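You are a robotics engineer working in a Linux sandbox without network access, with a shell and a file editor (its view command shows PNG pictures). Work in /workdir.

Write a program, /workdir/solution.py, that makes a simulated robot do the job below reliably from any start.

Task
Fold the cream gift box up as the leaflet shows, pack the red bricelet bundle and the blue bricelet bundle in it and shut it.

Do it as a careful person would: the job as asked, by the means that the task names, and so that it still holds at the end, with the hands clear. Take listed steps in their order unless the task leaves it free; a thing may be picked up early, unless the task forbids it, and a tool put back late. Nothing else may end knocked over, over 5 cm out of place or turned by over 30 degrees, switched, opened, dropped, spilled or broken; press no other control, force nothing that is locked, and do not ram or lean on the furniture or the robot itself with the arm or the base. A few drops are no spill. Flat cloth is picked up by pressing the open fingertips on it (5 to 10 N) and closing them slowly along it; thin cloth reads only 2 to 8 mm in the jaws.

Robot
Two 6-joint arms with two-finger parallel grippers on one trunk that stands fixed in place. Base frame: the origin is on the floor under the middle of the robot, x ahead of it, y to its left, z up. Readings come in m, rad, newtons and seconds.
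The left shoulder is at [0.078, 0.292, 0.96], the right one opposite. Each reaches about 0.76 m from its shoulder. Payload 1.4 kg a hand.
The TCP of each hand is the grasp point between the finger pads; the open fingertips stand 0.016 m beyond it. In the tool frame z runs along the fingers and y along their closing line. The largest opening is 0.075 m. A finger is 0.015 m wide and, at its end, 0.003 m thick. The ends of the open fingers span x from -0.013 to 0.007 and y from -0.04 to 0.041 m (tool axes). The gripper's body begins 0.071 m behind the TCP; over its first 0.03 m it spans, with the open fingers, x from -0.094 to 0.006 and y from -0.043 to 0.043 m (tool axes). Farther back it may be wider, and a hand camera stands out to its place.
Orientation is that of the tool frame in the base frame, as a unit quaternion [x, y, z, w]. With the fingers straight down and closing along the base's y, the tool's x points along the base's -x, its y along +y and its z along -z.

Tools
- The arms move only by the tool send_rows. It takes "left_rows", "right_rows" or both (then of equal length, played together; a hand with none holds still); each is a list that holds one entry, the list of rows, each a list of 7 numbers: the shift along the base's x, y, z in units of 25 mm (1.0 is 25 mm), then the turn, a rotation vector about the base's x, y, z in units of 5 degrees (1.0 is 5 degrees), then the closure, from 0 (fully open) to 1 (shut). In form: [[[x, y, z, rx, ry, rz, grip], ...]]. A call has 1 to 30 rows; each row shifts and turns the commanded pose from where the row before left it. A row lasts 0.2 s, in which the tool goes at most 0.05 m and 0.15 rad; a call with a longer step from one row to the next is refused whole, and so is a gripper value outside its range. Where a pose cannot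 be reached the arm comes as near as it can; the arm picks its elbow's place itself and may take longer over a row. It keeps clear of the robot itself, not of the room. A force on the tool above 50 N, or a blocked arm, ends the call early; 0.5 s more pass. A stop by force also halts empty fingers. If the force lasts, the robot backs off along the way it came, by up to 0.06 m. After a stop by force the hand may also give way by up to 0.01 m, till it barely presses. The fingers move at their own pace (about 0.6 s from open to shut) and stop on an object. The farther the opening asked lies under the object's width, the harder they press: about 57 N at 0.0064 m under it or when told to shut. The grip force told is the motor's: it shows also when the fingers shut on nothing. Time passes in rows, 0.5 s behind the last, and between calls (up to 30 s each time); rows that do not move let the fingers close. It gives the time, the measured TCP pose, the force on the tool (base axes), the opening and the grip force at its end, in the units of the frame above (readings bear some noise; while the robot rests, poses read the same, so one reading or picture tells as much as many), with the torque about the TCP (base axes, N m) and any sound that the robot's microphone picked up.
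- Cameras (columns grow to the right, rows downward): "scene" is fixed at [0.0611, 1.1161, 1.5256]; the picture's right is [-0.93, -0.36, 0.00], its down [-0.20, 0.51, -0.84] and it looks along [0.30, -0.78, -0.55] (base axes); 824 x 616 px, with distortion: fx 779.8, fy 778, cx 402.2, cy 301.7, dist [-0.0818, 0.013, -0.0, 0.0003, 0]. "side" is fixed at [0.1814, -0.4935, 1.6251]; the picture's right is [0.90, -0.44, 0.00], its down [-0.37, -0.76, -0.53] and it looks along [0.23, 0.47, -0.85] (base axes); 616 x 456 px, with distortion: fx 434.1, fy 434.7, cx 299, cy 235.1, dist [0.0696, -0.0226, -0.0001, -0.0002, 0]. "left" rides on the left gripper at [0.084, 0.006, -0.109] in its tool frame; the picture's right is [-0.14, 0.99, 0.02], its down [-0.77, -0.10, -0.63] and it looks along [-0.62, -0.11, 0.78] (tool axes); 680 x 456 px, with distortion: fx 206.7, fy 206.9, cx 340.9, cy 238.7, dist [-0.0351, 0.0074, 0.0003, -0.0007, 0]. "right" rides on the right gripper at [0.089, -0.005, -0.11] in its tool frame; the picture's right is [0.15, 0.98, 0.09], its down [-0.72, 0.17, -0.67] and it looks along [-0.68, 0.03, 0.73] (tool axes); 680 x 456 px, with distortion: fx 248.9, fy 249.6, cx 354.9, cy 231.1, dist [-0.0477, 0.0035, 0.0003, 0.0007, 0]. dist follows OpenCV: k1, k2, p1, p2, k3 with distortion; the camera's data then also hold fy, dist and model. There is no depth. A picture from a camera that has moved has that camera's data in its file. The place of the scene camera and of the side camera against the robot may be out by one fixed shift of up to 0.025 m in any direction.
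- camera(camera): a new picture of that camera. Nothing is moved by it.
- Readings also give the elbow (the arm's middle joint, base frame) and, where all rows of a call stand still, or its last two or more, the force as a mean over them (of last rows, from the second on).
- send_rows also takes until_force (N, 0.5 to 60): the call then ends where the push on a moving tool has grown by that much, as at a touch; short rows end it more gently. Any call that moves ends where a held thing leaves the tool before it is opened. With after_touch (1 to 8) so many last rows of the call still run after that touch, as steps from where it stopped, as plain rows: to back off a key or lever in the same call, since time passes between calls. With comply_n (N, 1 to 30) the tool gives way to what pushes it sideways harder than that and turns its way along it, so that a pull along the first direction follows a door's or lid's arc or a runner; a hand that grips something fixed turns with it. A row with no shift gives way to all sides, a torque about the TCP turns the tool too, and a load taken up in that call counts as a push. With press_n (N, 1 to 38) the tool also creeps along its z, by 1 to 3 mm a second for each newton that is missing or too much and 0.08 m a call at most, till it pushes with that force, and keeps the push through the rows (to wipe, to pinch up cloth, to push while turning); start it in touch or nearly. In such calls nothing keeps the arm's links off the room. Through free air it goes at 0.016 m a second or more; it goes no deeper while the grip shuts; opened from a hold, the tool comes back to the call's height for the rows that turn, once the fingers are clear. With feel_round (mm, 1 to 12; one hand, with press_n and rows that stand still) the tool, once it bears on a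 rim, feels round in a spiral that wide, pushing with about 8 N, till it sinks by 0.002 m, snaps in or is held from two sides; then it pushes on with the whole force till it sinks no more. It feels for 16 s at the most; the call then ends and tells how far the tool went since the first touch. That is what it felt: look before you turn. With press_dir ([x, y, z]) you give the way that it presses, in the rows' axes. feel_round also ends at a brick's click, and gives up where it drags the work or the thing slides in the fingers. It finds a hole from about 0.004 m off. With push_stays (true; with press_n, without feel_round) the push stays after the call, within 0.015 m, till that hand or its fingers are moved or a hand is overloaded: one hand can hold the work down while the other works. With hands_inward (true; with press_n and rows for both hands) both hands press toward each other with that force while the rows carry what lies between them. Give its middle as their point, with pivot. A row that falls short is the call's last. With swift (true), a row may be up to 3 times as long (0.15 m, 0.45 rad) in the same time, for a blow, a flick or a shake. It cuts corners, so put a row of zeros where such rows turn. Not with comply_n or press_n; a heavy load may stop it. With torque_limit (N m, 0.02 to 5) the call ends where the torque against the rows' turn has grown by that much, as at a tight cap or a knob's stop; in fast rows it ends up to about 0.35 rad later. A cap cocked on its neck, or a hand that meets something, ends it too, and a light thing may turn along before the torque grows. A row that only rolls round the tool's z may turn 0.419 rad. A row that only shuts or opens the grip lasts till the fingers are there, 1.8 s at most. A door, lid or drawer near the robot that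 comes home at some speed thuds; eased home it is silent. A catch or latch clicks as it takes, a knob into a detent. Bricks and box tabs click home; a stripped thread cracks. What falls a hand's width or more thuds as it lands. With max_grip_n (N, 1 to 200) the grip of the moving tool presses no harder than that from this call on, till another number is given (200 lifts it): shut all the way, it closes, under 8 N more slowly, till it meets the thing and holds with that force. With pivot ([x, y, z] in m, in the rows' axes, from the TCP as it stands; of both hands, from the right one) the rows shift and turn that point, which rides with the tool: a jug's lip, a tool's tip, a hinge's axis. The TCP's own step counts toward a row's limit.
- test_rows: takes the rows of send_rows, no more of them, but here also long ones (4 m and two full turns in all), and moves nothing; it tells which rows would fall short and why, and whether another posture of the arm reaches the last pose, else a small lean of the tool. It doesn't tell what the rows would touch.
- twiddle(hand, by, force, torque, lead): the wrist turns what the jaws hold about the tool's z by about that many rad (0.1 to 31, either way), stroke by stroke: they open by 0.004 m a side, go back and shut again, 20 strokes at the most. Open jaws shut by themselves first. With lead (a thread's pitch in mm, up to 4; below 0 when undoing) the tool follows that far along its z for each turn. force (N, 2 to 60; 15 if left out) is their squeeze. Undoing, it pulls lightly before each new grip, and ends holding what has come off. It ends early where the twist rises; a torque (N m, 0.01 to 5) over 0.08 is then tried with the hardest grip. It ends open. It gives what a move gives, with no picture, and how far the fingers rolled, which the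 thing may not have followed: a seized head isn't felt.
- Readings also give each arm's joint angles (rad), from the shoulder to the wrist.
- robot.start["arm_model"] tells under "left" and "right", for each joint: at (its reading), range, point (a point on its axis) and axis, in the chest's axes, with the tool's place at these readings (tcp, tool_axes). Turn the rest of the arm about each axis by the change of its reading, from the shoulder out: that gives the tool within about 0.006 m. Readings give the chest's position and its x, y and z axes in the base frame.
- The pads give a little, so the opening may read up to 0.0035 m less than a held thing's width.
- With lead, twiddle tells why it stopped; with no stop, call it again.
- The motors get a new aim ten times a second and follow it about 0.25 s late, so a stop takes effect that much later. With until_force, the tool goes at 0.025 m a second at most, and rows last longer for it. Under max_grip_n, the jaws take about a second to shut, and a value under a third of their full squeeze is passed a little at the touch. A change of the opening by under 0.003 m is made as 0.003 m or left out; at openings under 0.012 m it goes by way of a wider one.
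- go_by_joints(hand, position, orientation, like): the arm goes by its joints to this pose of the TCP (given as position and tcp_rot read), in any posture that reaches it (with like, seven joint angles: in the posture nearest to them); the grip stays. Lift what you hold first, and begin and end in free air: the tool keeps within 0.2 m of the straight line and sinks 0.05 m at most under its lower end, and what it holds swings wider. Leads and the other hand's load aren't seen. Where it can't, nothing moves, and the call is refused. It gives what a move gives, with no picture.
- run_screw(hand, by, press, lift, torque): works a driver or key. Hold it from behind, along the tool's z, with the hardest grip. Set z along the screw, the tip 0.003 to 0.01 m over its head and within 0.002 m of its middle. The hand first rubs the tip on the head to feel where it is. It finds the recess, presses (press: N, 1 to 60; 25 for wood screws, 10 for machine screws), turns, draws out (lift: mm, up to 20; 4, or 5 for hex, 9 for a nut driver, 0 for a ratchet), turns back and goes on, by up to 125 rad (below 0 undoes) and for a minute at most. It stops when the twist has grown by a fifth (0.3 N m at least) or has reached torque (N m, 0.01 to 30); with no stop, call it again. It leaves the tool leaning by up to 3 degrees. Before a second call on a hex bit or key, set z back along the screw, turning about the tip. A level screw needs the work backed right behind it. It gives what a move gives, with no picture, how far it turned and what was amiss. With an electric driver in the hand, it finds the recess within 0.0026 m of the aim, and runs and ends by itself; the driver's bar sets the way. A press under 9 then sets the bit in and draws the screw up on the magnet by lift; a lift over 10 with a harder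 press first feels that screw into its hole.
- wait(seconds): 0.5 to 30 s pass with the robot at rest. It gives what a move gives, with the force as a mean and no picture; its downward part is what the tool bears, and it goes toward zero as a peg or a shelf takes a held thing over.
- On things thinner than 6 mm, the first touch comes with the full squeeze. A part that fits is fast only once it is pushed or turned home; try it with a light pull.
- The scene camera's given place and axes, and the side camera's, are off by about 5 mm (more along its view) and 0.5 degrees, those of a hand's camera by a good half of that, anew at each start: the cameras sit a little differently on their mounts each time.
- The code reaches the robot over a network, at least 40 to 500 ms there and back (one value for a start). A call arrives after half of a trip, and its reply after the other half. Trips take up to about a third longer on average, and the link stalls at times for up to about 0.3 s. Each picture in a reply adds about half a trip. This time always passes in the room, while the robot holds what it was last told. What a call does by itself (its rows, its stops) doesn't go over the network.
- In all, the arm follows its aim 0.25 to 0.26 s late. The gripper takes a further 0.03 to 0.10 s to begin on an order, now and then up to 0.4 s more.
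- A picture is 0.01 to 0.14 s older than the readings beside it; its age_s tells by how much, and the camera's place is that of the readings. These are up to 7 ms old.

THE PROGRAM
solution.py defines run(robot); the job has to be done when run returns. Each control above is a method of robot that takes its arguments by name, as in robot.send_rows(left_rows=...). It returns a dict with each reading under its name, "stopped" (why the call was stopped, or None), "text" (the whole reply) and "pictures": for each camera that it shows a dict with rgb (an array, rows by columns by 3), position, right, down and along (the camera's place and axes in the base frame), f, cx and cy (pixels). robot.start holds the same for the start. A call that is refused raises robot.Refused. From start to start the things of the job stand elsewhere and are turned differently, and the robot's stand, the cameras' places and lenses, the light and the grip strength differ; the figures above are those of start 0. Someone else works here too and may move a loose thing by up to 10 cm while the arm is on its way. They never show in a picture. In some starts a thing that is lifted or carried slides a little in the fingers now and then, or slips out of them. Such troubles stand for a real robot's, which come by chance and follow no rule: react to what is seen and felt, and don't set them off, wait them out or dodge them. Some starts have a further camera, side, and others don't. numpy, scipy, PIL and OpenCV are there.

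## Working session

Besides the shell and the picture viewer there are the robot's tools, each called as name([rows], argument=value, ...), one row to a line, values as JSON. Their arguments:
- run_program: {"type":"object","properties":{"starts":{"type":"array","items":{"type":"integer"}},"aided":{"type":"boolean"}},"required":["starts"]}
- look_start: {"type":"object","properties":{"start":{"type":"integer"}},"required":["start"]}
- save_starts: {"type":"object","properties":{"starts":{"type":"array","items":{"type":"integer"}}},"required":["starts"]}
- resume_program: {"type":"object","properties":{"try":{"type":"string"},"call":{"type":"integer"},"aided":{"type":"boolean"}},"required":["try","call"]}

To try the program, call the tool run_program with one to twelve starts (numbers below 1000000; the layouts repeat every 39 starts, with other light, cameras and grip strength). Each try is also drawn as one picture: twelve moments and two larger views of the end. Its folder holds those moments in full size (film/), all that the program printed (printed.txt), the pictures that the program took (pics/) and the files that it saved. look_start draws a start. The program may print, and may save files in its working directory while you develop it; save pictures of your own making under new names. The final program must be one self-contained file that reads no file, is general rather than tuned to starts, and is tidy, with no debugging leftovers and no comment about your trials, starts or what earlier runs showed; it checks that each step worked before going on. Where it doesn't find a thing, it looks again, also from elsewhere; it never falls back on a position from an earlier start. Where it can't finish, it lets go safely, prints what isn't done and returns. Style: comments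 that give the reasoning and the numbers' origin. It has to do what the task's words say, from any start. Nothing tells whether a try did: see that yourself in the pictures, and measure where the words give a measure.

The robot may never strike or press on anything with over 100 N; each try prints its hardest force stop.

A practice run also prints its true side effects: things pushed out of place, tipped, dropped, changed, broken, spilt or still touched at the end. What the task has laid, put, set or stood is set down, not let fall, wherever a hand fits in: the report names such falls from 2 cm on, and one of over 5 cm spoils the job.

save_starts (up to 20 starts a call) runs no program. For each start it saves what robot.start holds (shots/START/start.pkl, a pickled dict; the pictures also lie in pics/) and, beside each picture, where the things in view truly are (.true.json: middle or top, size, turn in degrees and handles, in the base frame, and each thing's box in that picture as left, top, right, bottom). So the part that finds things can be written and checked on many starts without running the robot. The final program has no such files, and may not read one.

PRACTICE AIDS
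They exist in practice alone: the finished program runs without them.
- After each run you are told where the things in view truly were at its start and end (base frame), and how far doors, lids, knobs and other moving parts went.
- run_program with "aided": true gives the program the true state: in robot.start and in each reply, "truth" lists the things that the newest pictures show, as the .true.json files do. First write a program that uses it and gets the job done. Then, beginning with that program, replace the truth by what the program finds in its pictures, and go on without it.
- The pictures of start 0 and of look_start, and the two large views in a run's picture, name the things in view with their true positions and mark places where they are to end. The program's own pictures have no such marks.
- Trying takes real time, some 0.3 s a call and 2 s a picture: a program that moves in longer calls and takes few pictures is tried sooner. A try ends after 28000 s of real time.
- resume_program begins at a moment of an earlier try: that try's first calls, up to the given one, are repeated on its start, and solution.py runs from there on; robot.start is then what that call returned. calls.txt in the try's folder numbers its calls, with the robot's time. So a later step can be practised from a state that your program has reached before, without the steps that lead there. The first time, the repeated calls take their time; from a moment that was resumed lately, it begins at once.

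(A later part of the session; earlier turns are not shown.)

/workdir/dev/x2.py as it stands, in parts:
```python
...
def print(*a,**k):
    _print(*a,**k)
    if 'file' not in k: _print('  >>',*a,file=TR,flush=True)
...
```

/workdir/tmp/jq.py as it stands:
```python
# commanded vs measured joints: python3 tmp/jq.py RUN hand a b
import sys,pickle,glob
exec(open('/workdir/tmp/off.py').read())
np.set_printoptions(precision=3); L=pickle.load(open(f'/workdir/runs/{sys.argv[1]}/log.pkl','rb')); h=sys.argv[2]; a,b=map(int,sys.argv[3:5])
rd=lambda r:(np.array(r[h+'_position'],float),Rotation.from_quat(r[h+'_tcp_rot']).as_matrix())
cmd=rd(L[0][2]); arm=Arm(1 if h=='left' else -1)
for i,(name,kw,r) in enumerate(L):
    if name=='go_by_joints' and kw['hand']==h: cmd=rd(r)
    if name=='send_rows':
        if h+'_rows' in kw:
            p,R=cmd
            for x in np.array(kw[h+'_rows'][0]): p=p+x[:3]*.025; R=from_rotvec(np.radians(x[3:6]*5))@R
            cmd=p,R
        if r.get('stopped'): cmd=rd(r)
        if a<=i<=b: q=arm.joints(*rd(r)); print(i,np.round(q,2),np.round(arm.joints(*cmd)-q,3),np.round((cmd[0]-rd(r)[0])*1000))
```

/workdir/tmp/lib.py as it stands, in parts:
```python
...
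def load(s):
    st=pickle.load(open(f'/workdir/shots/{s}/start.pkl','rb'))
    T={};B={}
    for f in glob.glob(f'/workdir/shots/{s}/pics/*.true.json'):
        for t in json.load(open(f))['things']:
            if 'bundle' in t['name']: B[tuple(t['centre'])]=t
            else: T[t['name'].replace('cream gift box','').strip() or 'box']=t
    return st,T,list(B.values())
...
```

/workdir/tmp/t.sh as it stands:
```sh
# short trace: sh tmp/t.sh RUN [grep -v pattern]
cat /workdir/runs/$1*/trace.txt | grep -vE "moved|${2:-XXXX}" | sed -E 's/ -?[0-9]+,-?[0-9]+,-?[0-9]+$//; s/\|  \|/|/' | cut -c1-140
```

run_program(starts=[14,22,37,30], aided=true)

```text
start 14: the program ran to its end; ended at 601 s after 247 calls; force stops 0; side effects: none; picture: runs/117_start14/film.png
truly, at the start (base frame, m): cream gift box middle [0.478, 0.112, 0.739], turned 14.0 degrees; bricelet bundle middle [0.663, -0.253, 0.75], turned 64.0 degrees; cream gift box inside top [0.478, 0.114, 0.74], turned 14.0 degrees; bricelet bundle middle [0.36, 0.529, 0.75], turned -3.0 degrees; cream gift box lid flap middle [0.397, 0.437, 0.739], turned to 0.0 degrees (shut 90.0, open 0.0); cream gift box left lid wing middle [0.324, 0.312, 0.739], turned to 0.0 degrees (shut 90.0, open 0.0); cream gift box lid middle [0.423, 0.333, 0.739], turned to 0.0 degrees (shut 90.0, open 0.0); cream gift box right lid wing middle [0.521, 0.361, 0.739], turned to 0.0 degrees (shut 90.0, open 0.0); cream gift box left back ear middle [0.342, 0.198, 0.739], turned to 0.0 degrees (shut 90.0, open 0.0)
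truly, at the end (base frame, m): cream gift box middle [0.405, -0.198, 0.739], turned 1.0 degrees; bricelet bundle middle [0.496, -0.503, 0.75], turned -164.0 degrees; cream gift box inside top [0.405, -0.196, 0.741], turned 1.0 degrees; bricelet bundle middle [0.36, 0.529, 0.75], turned -3.0 degrees; cream gift box left front ear middle [0.302, -0.311, 0.765], turned to -40.6 degrees (shut 90.0, open 0.0); cream gift box inner wall middle [0.409, -0.373, 0.739], turned to 0.1 degrees (shut 90.0, open 0.0); cream gift box wall top middle [0.408, -0.344, 0.739], turned to -0.1 degrees (shut 90.0, open 0.0); cream gift box front wall middle [0.408, -0.315, 0.739], turned to 0.0 degrees (shut 90.0, open 0.0); cream gift box left side middle [0.32, -0.2, 0.765], turned to 90.1 degrees (shut 90.0, open 0.0); cream gift box right front ear middle [0.512, -0.307, 0.766], turned to -40.7 degrees (shut 90.0, open 0.0); cream gift box right side middle [0.49, -0.197, 0.765], turned to 92.6 degrees (shut 90.0, open 0.0); cream gift box left back ear middle [0.299, -0.091, 0.765], turned to -40.6 degrees (shut 90.0, open 0.0); cream gift box back wall middle [0.403, -0.082, 0.739], turned to -0.0 degrees (shut 90.0, open 0.0); cream gift box right back ear middle [0.507, -0.087, 0.765], turned to -40.6 degrees (shut 90.0, open 0.0); cream gift box lid flap middle [0.399, 0.136, 0.739], turned to 0.0 degrees (shut 90.0, open 0.0)
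truly, parts that move: cream gift box lid flap turns from 90 (shut) to 0 (open) degrees: 0 at the start, 0 to 0 on the way, 0 at the end; cream gift box left lid wing turns from 90 (shut) to 0 (open) degrees: 0 at the start, 0 to 0.1 on the way, 0.1 at the end; cream gift box lid turns from 90 (shut) to 0 (open) degrees: 0 at the start, 0 to 0.1 on the way, -0 at the end; cream gift box right lid wing turns from 90 (shut) to 0 (open) degrees: 0 at the start, 0 to 0.1 on the way, 0.1 at the end; cream gift box left back ear turns from 90 (shut) to 0 (open) degrees: 0 at the start, -76.3 to 0 on the way, -40.6 at the end; cream gift box back wall turns from 90 (shut) to 0 (open) degrees: -0 at the start, -0.2 to 4.6 on the way, -0 at the end; cream gift box right back ear turns from 90 (shut) to 0 (open) degrees: 0 at the start, -76.2 to 0.4 on the way, -40.6 at the end; cream gift box left side turns from 90 (shut) to 0 (open) degrees: 0 at the start, 0 to 160.3 on the way, 90.1 at the end
STOP at 4

start 22: the program ran to its end; ended at 727 s after 319 calls; force stops 0; side effects: none; picture: runs/117_start22/film.png
truly, at the start (base frame, m): cream gift box middle [0.356, -0.189, 0.735], turned -6.0 degrees; bricelet bundle middle [0.405, -0.531, 0.745], turned -165.0 degrees; cream gift box inside top [0.356, -0.187, 0.736], turned -6.0 degrees; bricelet bundle middle [0.438, 0.285, 0.745], turned 103.0 degrees; cream gift box front wall middle [0.343, -0.306, 0.735], turned to -0.0 degrees (shut 90.0, open 0.0); cream gift box left front ear middle [0.239, -0.296, 0.735], turned to -0.0 degrees (shut 90.0, open 0.0); cream gift box wall top middle [0.34, -0.334, 0.735], turned to -0.0 degrees (shut 90.0, open 0.0); cream gift box left side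 middle [0.251, -0.178, 0.735], turned to 0.0 degrees (shut 90.0, open 0.0); cream gift box inner wall middle [0.337, -0.361, 0.735], turned to 0.0 degrees (shut 90.0, open 0.0); cream gift box right front ear middle [0.447, -0.318, 0.735], turned to -0.0 degrees (shut 90.0, open 0.0); cream gift box right side middle [0.46, -0.2, 0.735], turned to 0.0 degrees (shut 90.0, open 0.0); cream gift box lid flap middle [0.391, 0.147, 0.735], turned to 0.0 degrees (shut 90.0, open 0.0); cream gift box back wall middle [0.368, -0.072, 0.735], turned to -0.0 degrees (shut 90.0, open 0.0); cream gift box left back ear middle [0.264, -0.061, 0.735], turned to 0.0 degrees (shut 90.0, open 0.0); cream gift box right back ear middle [0.472, -0.083, 0.735], turned to 0.0 degrees (shut 90.0, open 0.0); cream gift box lid middle [0.38, 0.04, 0.735], turned to 0.0 degrees (shut 90.0, open 0.0)
truly, at the end (base frame, m): cream gift box middle [0.401, -0.192, 0.735], turned 0.0 degrees; bricelet bundle middle [0.411, -0.57, 0.745], turned -165.0 degrees; cream gift box inside top [0.401, -0.19, 0.736], turned 0.0 degrees; bricelet bundle middle [0.489, 0.499, 0.745], turned 150.0 degrees; cream gift box inner wall middle [0.4, -0.365, 0.735], turned to -0.0 degrees (shut 90.0, open 0.0); cream gift box wall top middle [0.4, -0.338, 0.735], turned to -0.1 degrees (shut 90.0, open 0.0); cream gift box front wall middle [0.4, -0.31, 0.735], turned to 0.1 degrees (shut 90.0, open 0.0); cream gift box right front ear middle [0.498, -0.304, 0.76], turned to -40.8 degrees (shut 90.0, open 0.0); cream gift box left front ear middle [0.301, -0.303, 0.759], turned to -42.0 degrees (shut 90.0, open 0.0); cream gift box lid flap middle [0.403, 0.146, 0.735], turned to 0.1 degrees (shut 90.0, open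 0.0); apple middle [0.668, -0.819, 0.767], turned -47.0 degrees; cream gift box left side middle [0.32, -0.192, 0.759], turned to 89.1 degrees (shut 90.0, open 0.0); cream gift box right side middle [0.48, -0.193, 0.759], turned to 93.0 degrees (shut 90.0, open 0.0)
truly, parts that move: cream gift box front wall turns from 90 (shut) to 0 (open) degrees: -0 at the start, -0 to 0.5 on the way, 0.1 at the end; cream gift box left front ear turns from 90 (shut) to 0 (open) degrees: -0 at the start, -78 to 44.1 on the way, -42 at the end; cream gift box wall top turns from 90 (shut) to 0 (open) degrees: -0 at the start, -0.1 to -0 on the way, -0.1 at the end; cream gift box left side turns from 90 (shut) to 0 (open) degrees: 0 at the start, 0 to 160.7 on the way, 89.1 at the end; cream gift box inner wall turns from 90 (shut) to 0 (open) degrees: 0 at the start, 0 to 0 on the way, -0 at the end; cream gift box right front ear turns from 90 (shut) to 0 (open) degrees: -0 at the start, -77.9 to 80.2 on the way, -40.8 at the end; cream gift box right side turns from 90 (shut) to 0 (open) degrees: 0 at the start, 0 to 160.6 on the way, 93 at the end; cream gift box lid flap turns from 90 (shut) to 0 (open) degrees: 0 at the start, 0 to 0.1 on the way, 0.1 at the end
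the near side wall up: stopped in row 7 (left hand): the held thing left the tool; the commanded pose is now the measured one
the far side wall off the table: the jaws closed to 0.0 mm
STOP at 4

start 37: the program ran to its end; ended at 567 s after 230 calls; force stops 1, the hardest at 50 N; side effects: none; picture: runs/117_start37/film.png
truly, at the start (base frame, m): cream gift box middle [0.501, -0.181, 0.735], turned -23.0 degrees; bricelet bundle middle [0.681, 0.257, 0.746], turned -63.0 degrees; cream gift box inside top [0.502, -0.18, 0.736], turned -23.0 degrees; bricelet bundle middle [0.357, -0.474, 0.746], turned 97.0 degrees; cream gift box inner wall middle [0.437, -0.331, 0.735], turned to -0.0 degrees (shut 90.0, open 0.0); cream gift box wall top middle [0.447, -0.307, 0.735], turned to -0.0 degrees (shut 90.0, open 0.0); cream gift box left front ear middle [0.357, -0.243, 0.735], turned to -0.0 degrees (shut 90.0, open 0.0); cream gift box front wall middle [0.458, -0.283, 0.735], turned to -0.0 degrees (shut 90.0, open 0.0); cream gift box left back ear middle [0.445, -0.039, 0.735], turned to 0.0 degrees (shut 90.0, open 0.0); cream gift box right front ear middle [0.555, -0.328, 0.735], turned to -0.0 degrees (shut 90.0, open 0.0); cream gift box left side middle [0.402, -0.139, 0.735], turned to 0.0 degrees (shut 90.0, open 0.0); cream gift box left lid wing middle [0.497, 0.057, 0.735], turned to 0.0 degrees (shut 90.0, open 0.0); cream gift box right side middle [0.6, -0.224, 0.735], turned to 0.0 degrees (shut 90.0, open 0.0); cream gift box back wall middle [0.544, -0.08, 0.735], turned to -0.0 degrees (shut 90.0, open 0.0); cream gift box lid middle [0.585, 0.016, 0.735], turned to 0.0 degrees (shut 90.0, open 0.0); cream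 gift box right back ear middle [0.643, -0.123, 0.735], turned to 0.0 degrees (shut 90.0, open 0.0)
truly, at the end (base frame, m): cream gift box middle [0.388, -0.199, 0.735], turned -6.0 degrees; bricelet bundle middle [0.681, 0.257, 0.746], turned -63.0 degrees; cream gift box inside top [0.388, -0.197, 0.737], turned -6.0 degrees; bricelet bundle middle [0.351, -0.562, 0.746], turned 134.0 degrees; cream gift box front wall middle [0.376, -0.308, 0.735], turned to 0.0 degrees (shut 90.0, open 0.0); cream gift box lid middle [0.411, 0.014, 0.735], turned to 0.0 degrees (shut 90.0, open 0.0); cream gift box wall top middle [0.373, -0.335, 0.735], turned to 0.0 degrees (shut 90.0, open 0.0); cream gift box right front ear middle [0.48, -0.315, 0.759], turned to -42.5 degrees (shut 90.0, open 0.0); cream gift box left front ear middle [0.272, -0.293, 0.758], turned to -42.6 degrees (shut 90.0, open 0.0); cream gift box inner wall middle [0.371, -0.361, 0.735], turned to 0.0 degrees (shut 90.0, open 0.0); cream gift box right side middle [0.471, -0.208, 0.758], turned to 93.2 degrees (shut 90.0, open 0.0); cream gift box left side middle [0.303, -0.19, 0.758], turned to 88.4 degrees (shut 90.0, open 0.0); cream gift box left lid wing middle [0.314, 0.028, 0.735], turned to 0.0 degrees (shut 90.0, open 0.0); cream gift box back wall middle [0.4, -0.09, 0.735], turned to -0.0 degrees (shut 90.0, open 0.0); cream gift box right lid wing middle [0.509, 0.007, 0.735], turned to 0.1 degrees (shut 90.0, open 0.0); cream gift box lid flap middle [0.422, 0.114, 0.735], turned to 0.0 degrees (shut 90.0, open 0.0)
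truly, parts that move: cream gift box inner wall turns from 90 (shut) to 0 (open) degrees: -0 at the start, -0 to -0 on the way, 0 at the end; cream gift box wall top turns from 90 (shut) to 0 (open) degrees: -0 at the start, -0 to -0 on the way, 0 at the end; cream gift box left front ear turns from 90 (shut) to 0 (open) degrees: -0 at the start, -78.3 to 46.7 on the way, -42.6 at the end; cream gift box front wall turns from 90 (shut) to 0 (open) degrees: -0 at the start, -0 to 1 on the way, 0 at the end; cream gift box left back ear turns from 90 (shut) to 0 (open) degrees: 0 at the start, -78 to 0 on the way, -42.5 at the end; cream gift box right front ear turns from 90 (shut) to 0 (open) degrees: -0 at the start, -78.5 to 45.1 on the way, -42.5 at the end; cream gift box left side turns from 90 (shut) to 0 (open) degrees: 0 at the start, 0 to 160.7 on the way, 88.4 at the end; cream gift box left lid wing turns from 90 (shut) to 0 (open) degrees: 0 at the start, 0 to 0.1 on the way, 0 at the end
the far side wall off the table: stopped in row 6 (left hand): the force on the tool passed its limit at 50 N (the readings are from after the stop); the commanded pose is now the measured one
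STOP at 4

start 30: the program ran to its end; ended at 587 s after 256 calls; force stops 1, the hardest at 50 N; side effects: none; picture: runs/117_start30/film.png
truly, at the start (base frame, m): cream gift box middle [0.417, 0.071, 0.747], turned 71.0 degrees; bricelet bundle middle [0.251, 0.445, 0.758], turned 61.0 degrees; cream gift box inside top [0.415, 0.072, 0.749], turned 71.0 degrees; bricelet bundle middle [0.311, -0.198, 0.758], turned 21.0 degrees; cream gift box left back ear middle [0.274, 0.015, 0.747], turned to 0.0 degrees (shut 90.0, open 0.0); cream gift box left side middle [0.384, -0.024, 0.747], turned to 0.0 degrees (shut 90.0, open 0.0); cream gift box left lid wing middle [0.168, 0.062, 0.747], turned to 0.0 degrees (shut 90.0, open 0.0); cream gift box right back ear middle [0.34, 0.204, 0.747], turned to 0.0 degrees (shut 90.0, open 0.0); cream gift box back wall middle [0.306, 0.11, 0.747], turned to -0.0 degrees (shut 90.0, open 0.0); cream gift box right lid wing middle [0.227, 0.233, 0.747], turned to 0.0 degrees (shut 90.0, open 0.0); cream gift box lid middle [0.201, 0.146, 0.747], turned to -0.0 degrees (shut 90.0, open 0.0); cream gift box right side middle [0.45, 0.166, 0.747], turned to 0.0 degrees (shut 90.0, open 0.0); cream gift box left front ear middle [0.496, -0.063, 0.747], turned to -0.0 degrees (shut 90.0, open 0.0); cream gift box front wall middle [0.528, 0.032, 0.747], turned to -0.0 degrees (shut 90.0, open 0.0); cream gift box lid flap middle [0.099, 0.182, 0.747], turned to -0.0 degrees (shut 90.0, open 0.0); cream gift box wall top middle [0.552, 0.024, 0.747], turned to 0.0 degrees (shut 90.0, open 0.0)
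truly, at the end (base frame, m): cream gift box middle [0.392, -0.179, 0.748], turned 1.0 degrees; bricelet bundle middle [0.251, 0.445, 0.758], turned 61.0 degrees; cream gift box inside top [0.392, -0.177, 0.749], turned 1.0 degrees; bricelet bundle middle [0.317, -0.5, 0.758], turned -14.0 degrees; cream gift box inner wall middle [0.393, -0.348, 0.748], turned to 0.2 degrees (shut 90.0, open 0.0); cream gift box wall top middle [0.393, -0.322, 0.748], turned to -0.2 degrees (shut 90.0, open 0.0); cream gift box left front ear middle [0.296, -0.292, 0.77], turned to -41.6 degrees (shut 90.0, open 0.0); cream gift box front wall middle [0.393, -0.296, 0.748], turned to 0.0 degrees (shut 90.0, open 0.0); cream gift box right front ear middle [0.487, -0.29, 0.771], turned to -40.5 degrees (shut 90.0, open 0.0); cream gift box lid flap middle [0.388, 0.157, 0.748], turned to 0.0 degrees (shut 90.0, open 0.0); cream gift box left side middle [0.314, -0.18, 0.77], turned to 89.0 degrees (shut 90.0, open 0.0); cream gift box right side middle [0.468, -0.178, 0.77], turned to 92.5 degrees (shut 90.0, open 0.0); cream gift box left lid wing middle [0.299, 0.052, 0.748], turned to 0.0 degrees (shut 90.0, open 0.0); cream gift box lid middle [0.389, 0.05, 0.747], turned to 0.0 degrees (shut 90.0, open 0.0)
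truly, parts that move: cream gift box left back ear turns from 90 (shut) to 0 (open) degrees: 0 at the start, -77.7 to 0 on the way, -41.9 at the end; cream gift box left side turns from 90 (shut) to 0 (open) degrees: 0 at the start, 0 to 160.4 on the way, 89 at the end; cream gift box left lid wing turns from 90 (shut) to 0 (open) degrees: 0 at the start, 0 to 0 on the way, 0 at the end; cream gift box right back ear turns from 90 (shut) to 0 (open) degrees: 0 at the start, -76.9 to 1.1 on the way, -40.7 at the end; cream gift box back wall turns from 90 (shut) to 0 (open) degrees: -0 at the start, -0.5 to 4.8 on the way, -0 at the end; cream gift box right lid wing turns from 90 (shut) to 0 (open) degrees: 0 at the start, 0 to 0 on the way, 0 at the end; cream gift box lid turns from 90 (shut) to 0 (open) degrees: -0 at the start, -0.1 to 0.2 on the way, 0 at the end; cream gift box right side turns from 90 (shut) to 0 (open) degrees: 0 at the start, 0 to 160.2 on the way, 92.5 at the end
the far side wall off the table: stopped in row 6 (left hand): the force on the tool passed its limit at 50 N (the readings are from after the stop); the commanded pose is now the measured one
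STOP at 4
```

```bash
cd /workdir && sh tmp/t.sh 117 "crank|fix|close|grip|above|aside|down|edge|before|under|survey|== |look q[^~]*$"
```

```text
#78 rake 0.622 2,1,5 | d0,0,0 | 121,-432,13
#130 scoop 38.8 0.971 | nFE=35 | d1,1,0 | -107,-134,32
#133 pinch 2.1 | nFE=46 | d1,1,0 | -104,-117,27
#134 twist 2.2 | nW=83 nFE=11 | d1,1,0 | -82,-129,9
#135 back 2 | nW=86 nFE=-30 | d1,1,0 | -111,-124,7
#136 left  | nW=47 nFE=2 | d1,1,0 | -94,-155,47
#147 look q0.33 463,-35,13 nW~48 nFE~0 nBE~0 | d-1,0,0
#161 pressed 164 0.632 | nW=160 nFE=-76 nBE=-76 | d0,-1,0 | -59,-12,5
#173 look q0.36 463,-38,12 nW~92 nFE~-40 nBE~-40 | d1,2,1
#177 led 1,4,0 0 | nW=91 | d-64,97,-17 | -147,123,37
#191 scoop 38.5 0.975 | fFE=35 | d0,0,-0 | 109,-135,31
#194 pinch 2.1 | fFE=46 | d0,0,-0 | 105,-114,20
#195 twist 6.2 | back=5 fW=67 fFE=21 | d3,-4,3 t5 | 86,-121,29
#196 back 2.3 | fW=82 fFE=-28 | d-2,1,-1 t3 | 111,-129,16
#197 left  | back=0 fW=43 fFE=2 | d-2,2,-2 | 97,-158,44
#205 look q0.35 379,46,-7 fW~44 nW~90 fFE~0 fBE~0 | d0,-1,-0
#209 led 3,1,1 0 | d40,-236,8 | -47,-247,38
#233 pressed 166 0.724 | fW=160 fFE=-76 fBE=-76 | d3,-2,0 | 47,-9,4
#245 look q0.33 392,-197,1 fW~92 nW~92 fFE~-35 fBE~-45 | d0,0,0
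  >> STOP at 4
#109 scoop 38.7 0.99 | nFE=36 | d1,1,-0 | -104,-133,33
#112 pinch 2.1 | nFE=44 | d1,2,-0 | -100,-115,28
#113 twist 2.4 | nW=84 nFE=20 | d1,-4,-8 | -86,-121,16
#114 back 2.1 | nW=88 nFE=-20 | d2,-4,-8 | -112,-117,14
#115 left  | nW=48 nFE=2 | d2,-4,-8 | -91,-154,50
#122 look q0.32 385,-282,-1 nW~50 nFE~0 nBE~0 | d-1,0,-0
  >> the near side wall up: stopped in row 7 (left hand): the held thing left the tool; the commanded pose is now the measured one
#146 look q0.33 385,-282,-1 nW~50 nFE~0 nBE~0 | d-1,0,-0
#210 pressed 164 0.674 | nW=161 nFE=-78 nBE=-78 | d-1,-1,0 | -50,-19,8
#221 look q0.34 418,40,-10 nW~90 nFE~-40 nBE~-45 | d0,-1,-0
#227 scoop 39.7 0.953 | fFE=34 | d-1,1,1 | 104,-131,30
#230 pinch 0 | d0,4,3 | 102,-123,23
#242 look q0.34 416,46,-7 fW~2 nW~96 fFE~15 fBE~0 | d1,-1,0
#246 led 2,0,6 0 | nW=90 | d-35,-13,2 | -60,-479,219
#263 scoop 78.8 0.674 | fFE=80 | d3,-3,1 | 105,-97,34
#266 pinch 2.1 | fFE=45 | d3,-3,1 | 101,-115,22
#267 twist 12.9 | back=5 fW=48 fFE=41 fBE=2 | d-5,-27,16 t5 | 95,-117,39
#268 back 2.1 | back=2 fW=86 fFE=-28 fBE=-1 | d8,8,-1 t2 | 107,-125,15
#269 left  | back=0 fW=46 fFE=4 | d10,9,-1 | 91,-157,43
#279 look q0.34 382,50,-7 fW~46 nW~88 fFE~0 fBE~-5 | d1,-1,-0
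#282 led 0,-3,2 0 | d35,-239,7 t1 | -45,-251,36
#306 pressed 167 0.736 | fW=161 fFE=-78 fBE=-78 | d1,-2,0 | 41,-16,6
#317 look q0.34 389,-194,0 fW~96 nW~86 fFE~-35 fBE~-50 | d-1,1,0
  >> STOP at 4
#131 scoop 39.8 0.95 | nFE=35 | d0,0,0 | -98,-133,26
#134 pinch 2 | nFE=45 | d0,0,0 | -95,-117,21
#135 twist 2.4 | nW=84 nFE=18 | d-3,-3,-7 | -85,-123,7
#136 back 2 | nW=89 nFE=-23 | d-3,-3,-7 | -111,-120,5
#137 left  | nW=48 nFE=4 | d-3,-3,-7 | -84,-153,43
#150 look q0.36 443,-109,8 nW~50 nFE~5 nBE~0 | d-1,1,-0
#165 pressed 163 0.601 | nW=160 nFE=-78 nBE=-78 | d0,0,-0 | -54,-11,1
#176 look q0.36 443,-111,8 nW~94 nFE~-50 nBE~-50 | d-1,3,-0
#180 led 1,2,1 0 | nW=90 | d-25,182,-13 | -102,200,31
#196 scoop 40.8 0.965 | fFE=36 | d0,-1,0 | 94,-133,26
#199 pinch 2 | fFE=45 | d0,-1,0 | 98,-115,19
#200 twist 9 | back=5 fW=57 fFE=36 | d1,-21,14 t5 | 96,-117,36
#201 back 2.2 | fW=87 fFE=-13 | d0,-19,12 t4 | 112,-125,24
  >> the far side wall off the table: stopped in row 6 (left hand): the force on the tool passed its limit at 50 N (the readings are from af
#216 look q0.37 378,54,4 fW~44 nW~94 fFE~0 fBE~0 | d1,1,0
#219 led -2,0,3 0 | d-11,-234,-4 t2 | -89,-233,34
#243 pressed 167 0.707 | fW=160 fFE=-77 fBE=-77 | d2,2,1 | 43,-13,1
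#254 look q0.35 383,-181,0 fW~92 nW~92 fFE~-35 fBE~-40 | d1,2,1
  >> STOP at 4
#89 scoop 36.1 1.02 | nFE=35 | d1,-3,-1 | -106,-133,32
#92 pinch 2 | nFE=47 | d1,-3,-1 | -99,-113,25
#93 twist 2.2 | nW=83 nFE=22 | d0,-9,-10 | -91,-117,11
#94 back 2 | nW=89 nFE=-20 | d0,-9,-10 | -118,-114,7
#95 left  | nW=49 nFE=3 | d0,-9,-10 | -90,-149,49
#103 look q0.38 446,-106,-3 nW~48 nFE~0 nBE~0 | d-1,-2,-1
#130 pressed 163 0.648 | nW=161 nFE=-78 nBE=-78 | d0,0,-0 | -56,-13,6
#139 look q0.39 465,14,5 nW~96 nFE~-40 nBE~-45 | nW=94 nFE=-43 nBE=-43 | d-1,-1,-0
#143 led 5,-2,2 0 | nW=89 | d-78,32,-10 | -200,-421,215
#157 scoop 34.6 1 | fFE=32 | d2,-2,-0 | 102,-133,30
#160 pinch 2 | fFE=45 | d2,-2,-0 | 102,-110,22
#161 twist 10.5 | back=5 fW=52 fFE=40 | d-5,-28,16 t5 | 97,-112,37
#162 back 2 | fW=88 fFE=-21 | d5,-7,6 t4 | 116,-120,19
  >> the far side wall off the table: stopped in row 6 (left hand): the force on the tool passed its limit at 50 N (the readings are from af
#175 look q0.38 377,42,-3 fW~46 nW~88 fFE~0 fBE~-5 | d1,-1,0
#198 led 2,-3,2 0 | d20,-237,-2 t1 | -65,-239,34
#219 pressed 166 0.737 | fW=161 fFE=-78 fBE=-78 | d0,-1,-0 | 47,-15,6
#228 look q0.38 385,-195,-5 fW~96 nW~86 fFE~-35 fBE~-40 | fW=93 fFE=-42 fBE=-42 | d-2,-1,-0
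  >> STOP at 4
```

```bash
cd /workdir && sh tmp/t.sh 117 | grep -E "before|under" | cut -c1-70 | paste - -; python3 tmp/lv2.py 117_start22 226 230; python3 tmp/lv2.py 117_start37 199 203; python3 - <<'E'
import cv2,glob,numpy as np
a=cv2.imread(glob.glob('/workdir/runs/117_start37/snap_back201*')[0]); b=cv2.imread(glob.glob('/workdir/runs/117_start14/snap_back196*')[0])
cv2.imwrite('/workdir/tmp/v.png',np.hstack([cv2.resize(x[80:480,200:700],(750,600)) for x in(a,b)]))
E
```

```text
#131 before  | nFE=13 | d1,1,0 | -107,-166,5	#132 under  | nFE=22 | d1,1,0 | -107,-129,6
#192 before  | fFE=13 | d0,0,-0 | 111,-163,6	#193 under  | fFE=32 | d0,0,-0 | 112,-122,6
#110 before  | nFE=14 | d1,1,-0 | -101,-165,5	#111 under  | nFE=20 | d1,1,-0 | -103,-128,5
#228 before  | fFE=13 | d-1,1,1 | 103,-165,14	#229 under  | d-1,1,1 | 108,-140,13
#264 before  | fFE=40 | d3,-3,1 | 105,-166,7	#265 under  | d3,-3,1 | 105,-123,7
#132 before  | nFE=13 | d0,0,0 | -98,-162,4	#133 under  | nFE=26 | d0,0,0 | -98,-125,4
#197 before  | fFE=14 | d0,-1,0 | 100,-162,4	#198 under  | fFE=28 | d0,-1,0 | 99,-125,5
#90 before  | nFE=13 | d1,-3,-1 | -107,-158,3	#91 under  | nFE=25 | d1,-3,-1 | -104,-125,5
#158 before  | fFE=12 | d2,-2,-0 | 106,-161,6	#159 under  | fFE=26 | d2,-2,-0 | 106,-122,7
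#226 t502 box 0,0,0 |r 101,-143,-3 101,-69,8 w75 F5,-6,4 |l 31,11,-8 w0 F2,2,21 | lfe=-42 ls=93 lbe=-42 
#227 t508 box 0,2,1 |r 103,-134,30 103,-60,42 w75 F-5,-10,2 |l 32,12,-8 w0 F-1,4,21 | rfe=34 
#228 t511 box 0,2,1 |r 101,-168,14 102,-133,49 w50 F-9,-1,1 |l 31,13,-9 w0 F3,0,21 | rfe=13 
#229 t513 box 0,2,1 |r 106,-143,13 108,-107,48 w50 F-6,-7,6 |l 31,14,-9 w0 F2,0,20 |  
#230 t515 box 0,5,3 |r 96,-133,23 w0 F7,1,-2 |l 30,13,-9 w0 F2,2,21 | rfe=15 
#199 t502 box 0,0,0 |r -71,-4,86 -95,-4,86 w25 F-1,-1,-2 |l -136,571,223 -142,646,222 w75 F-3,-3,-2 | lfe=-43 lbe=-42 rfe=3 ls=88 rs=47 
#200 t505 box 0,0,0 |r -1,-92,142 w0 F-1,1,0 |l -136,571,223 -142,646,222 w75 F-4,-3,-1 |  
#201 t509 box 0,0,0 |r -1,-92,141 w0 F-4,0,1 |l -4,201,146 w0 F-1,1,1 |  
#202 t510 box 0,0,0 |r -1,-92,142 w0 F-3,0,-1 |l -4,201,146 w0 F-4,4,0 |  Traceback (most recent call last):
  File "<stdin>", line 2, in <module>
IndexError: list index out of range
```

View /workdir/tmp/v.png

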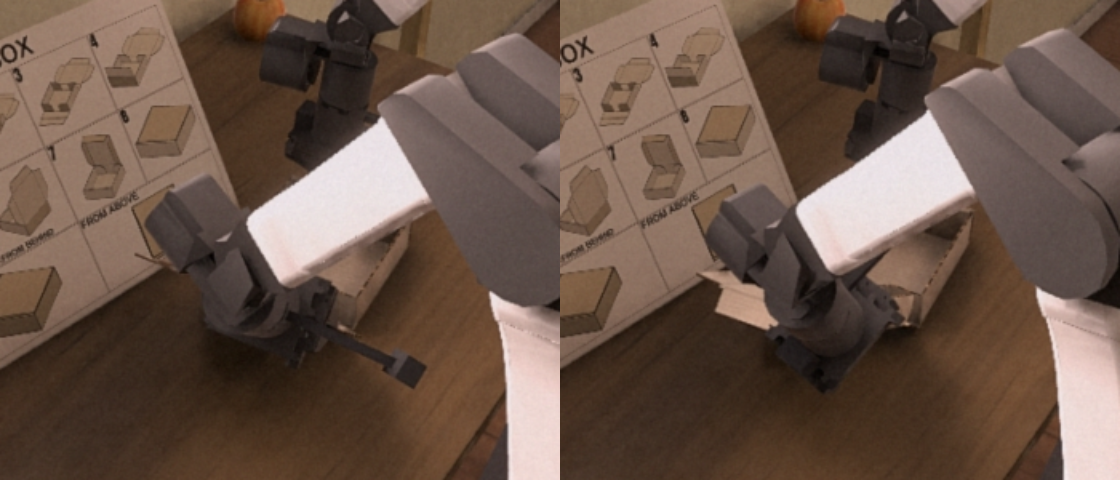

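```bash
cd /workdir && ls runs/117_start37 runs/117_start14 | grep -i snap; grep -n "back \|twist\|>>" runs/117_start37/trace.txt | cut -c1-140; python3 tmp/lv2.py 117_start37 196 206 | cut -c1-200
```

```text
snap_back135_scene.png
snap_back196_scene.png
snap_back162_scene.png
snap_back94_scene.png
10:#93 twist 2.2 | nW=83 nFE=22 | d0,-9,-10 | -91,-117,11 -53,15,-9
11:#94 back 2 | nW=89 nFE=-20 | d0,-9,-10 | -118,-114,7 -53,15,-10
35:#161 twist 10.5 | back=5 fW=52 fFE=40 | d-5,-28,16 t5 | 97,-112,37 19,5,-2
36:#162 back 2 | fW=88 fFE=-21 | d5,-7,6 t4 | 116,-120,19 16,13,-7
37:  >> the far side wall off the table: stopped in row 6 (left hand): the force on the tool passed its limit at 50 N (the readings are from
60:  >> STOP at 4
#196 t490 box 0,0,0 |r -71,-1,70 -101,-1,70 w30 F1,1,2 |l -97,338,223 -101,413,222 w75 F-3,-2,-3 | lfe=-43 lbe=-42 rfe=3 ls=89 rs=47 
#197 t493 box -1,0,0 |r -85,-4,32 w2 F-2,-2,1 |l -96,339,223 -100,413,222 w75 F-3,-2,-3 |  
#198 t499 box 19,-237,-2 t1 |r -85,-5,34 w2 F4,3,-1 |l -136,571,223 -142,646,222 w75 F-4,-2,-2 |  
#199 t502 box 19,-237,-2 |r -71,-4,86 -95,-4,86 w25 F-1,-1,-2 |l -136,571,223 -142,646,222 w75 F-3,-3,-2 |  
#200 t505 box 19,-237,-2 |r -1,-92,142 w0 F-1,1,0 |l -136,571,223 -142,646,222 w75 F-4,-3,-1 |  
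#201 t509 box 19,-237,-2 |r -1,-92,141 w0 F-4,0,1 |l -4,201,146 w0 F-1,1,1 |  
#202 t510 box 19,-237,-2 |r -1,-92,142 w0 F-3,0,-1 |l -4,201,146 w0 F-4,4,0 |  
```

```bash
cd /workdir && python3 tmp/lv2.py 117_start37 160 165 | cut -c1-200; python3 - <<'E'
import cv2,glob,numpy as np
a=cv2.imread('/workdir/runs/117_start37/snap_back162_scene.png'); b=cv2.imread('/workdir/runs/117_start14/snap_back196_scene.png')
cv2.imwrite('/workdir/tmp/v117.png',np.hstack([cv2.resize(x[80:480,200:700],(750,600)) for x in(a,b)]))
E
```

```text
#160 t406 box 0,0,0 |r 100,-108,22 w2 F7,3,0 |l 30,16,-9 w0 F1,0,22 | lfe=-43 lbe=-43 rfe=45 ls=89 
#161 t413 box -7,-26,16 t5 |r 75,-108,37 w10 F8,0,-2 |l 32,25,-2 w0 F-6,0,27 | rfe=40 rs=52 bw=5 rbe=2 
#162 t417 box 3,-5,6 t4 |r 99,-125,19 w2 F-5,-3,1 |l 13,19,-7 w0 F-10,-2,31 | rfe=-21 rs=88 bw=4 rbe=-2 
#163 t419 box -1,0,4 |r 97,-131,16 77,-131,19 w20 F-7,-1,1 |l 29,6,1 w10 F2,1,3 | rfe=15 rs=52 bw=0 stopped in row 6 (left hand): the force on the tool passed its limit at 50 N (the readings are from 
#164 t421 box -4,2,3 |r 108,-131,15 78,-132,18 w30 F1,-1,0 |l 40,6,-1 w0 F-6,1,3 | rfe=7 rs=48 
#165 t423 box -5,1,2 |r 109,-130,10 36,-135,20 w74 F6,1,-2 |l 41,6,0 w0 F-3,1,2 | rfe=3 
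```

View /workdir/tmp/v117.png

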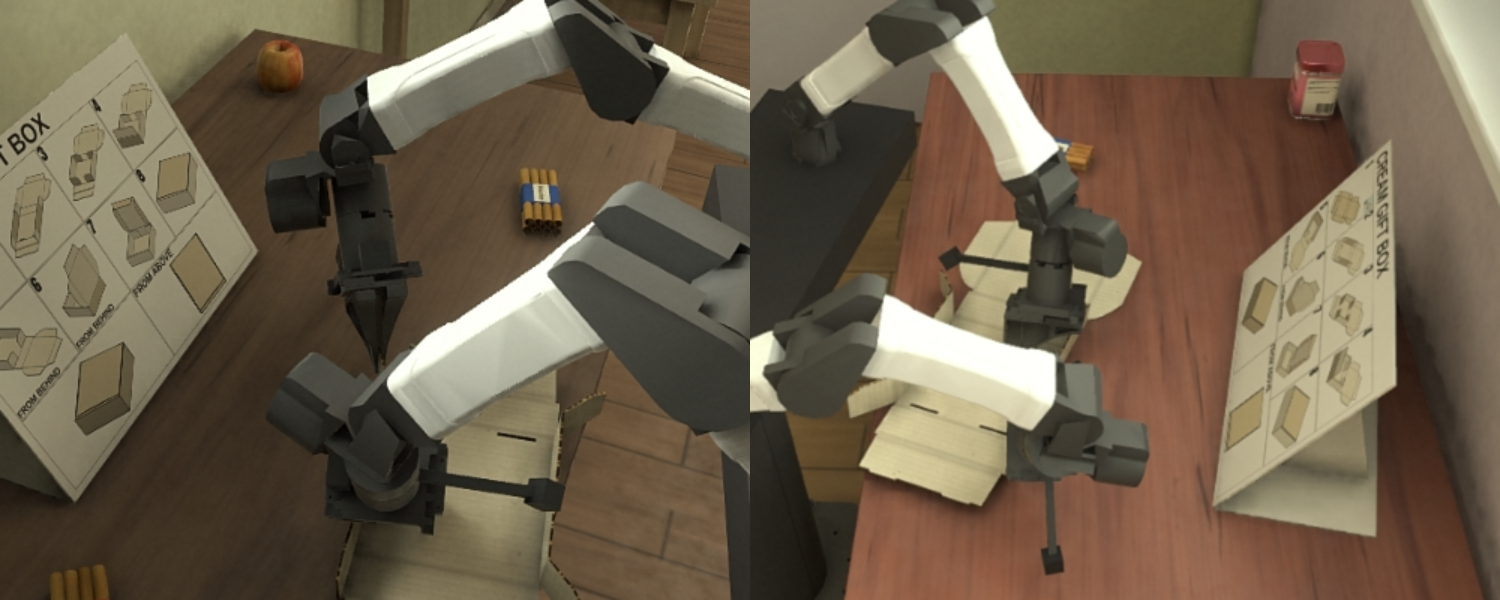

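```bash
cd /workdir && python3 - <<'E'
import pickle
L=pickle.load(open('/workdir/runs/117_start22/log.pkl','rb'))
seen={}
for e in L[:240]:
  for t in e[2].get('truth',[]):
    if 'gift box ' not in t['name']: seen[t['name']]=(t.get('centre'),t.get('size'),t.get('yaw'))
print(seen); print(L[228][2]['right_position'],L[228][2]['right_joint angles'],L[228][2]['time'])
E
python3 tmp/jq.py 117_start22 right 223 231; ls runs/117_start22/film
```

```text
{'cream gift box': ([0.43, 0.046, 0.735], [0.16, 0.186, 0.003], -7.0), 'bricelet bundle': ([0.489, 0.499, 0.745], [0.116, 0.049, 0.025], 150.0), 'leaflet': ([0.682, -0.164, 0.866], [0.42, 0.193, 0.265], -91.0), 'apple': ([0.668, -0.819, 0.767], [0.078, 0.079, 0.068], -47.0)}
[0.5075, -0.1322, 0.781] [0.087, 1.129, 0.0, 1.122, 0.799, 0.763, 0.255] 511.3
223 [0.35 1.01 1.15 0.78 1.49 0.56] [ 0.012  0.012  0.006 -0.001 -0.001  0.017] [-6.  5. -7.]
224 [0.35 1.01 1.15 0.78 1.49 0.56] [ 0.012  0.013  0.006 -0.    -0.001  0.016] [-6.  5. -7.]
225 [0.35 1.04 1.16 0.74 1.49 0.56] [ 0.011  0.039  0.016 -0.004  0.001  0.016] [-14.   1. -22.]
226 [0.38 1.08 1.07 0.79 1.48 0.59] [ 0.055  0.02  -0.015 -0.13  -0.118  0.052] [ 7. 56.  4.]
227 [0.4  1.06 0.99 0.88 1.48 0.61] [ 0.045  0.008 -0.017 -0.08  -0.082  0.047] [ 3. 44.  7.]
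228 [0.09 1.13 1.12 0.8  0.76 0.25] [ 0.003  0.026 -0.006 -0.02  -0.002  0.002] [  0.   2. -10.]
229 [0.14 1.16 1.06 0.78 0.78 0.35] [ 0.041  0.024  0.    -0.064 -0.023  0.028] [-2. 23. -8.]
230 [0.14 1.16 1.09 0.76 0.78 0.33] [ 0.009 -0.025  0.027 -0.033 -0.014  0.012] [1. 6. 7.]
231 [0.14 1.16 1.09 0.77 0.78 0.32] [ 0.004 -0.002  0.    -0.005  0.001  0.007] [0. 2. 1.]
00_0s.png
01_39s.png
02_89s.png
03_136s.png
04_195s.png
05_266s.png
06_361s.png
07_465s.png
08_559s.png
09_611s.png
10_658s.png
11_727s.png
```

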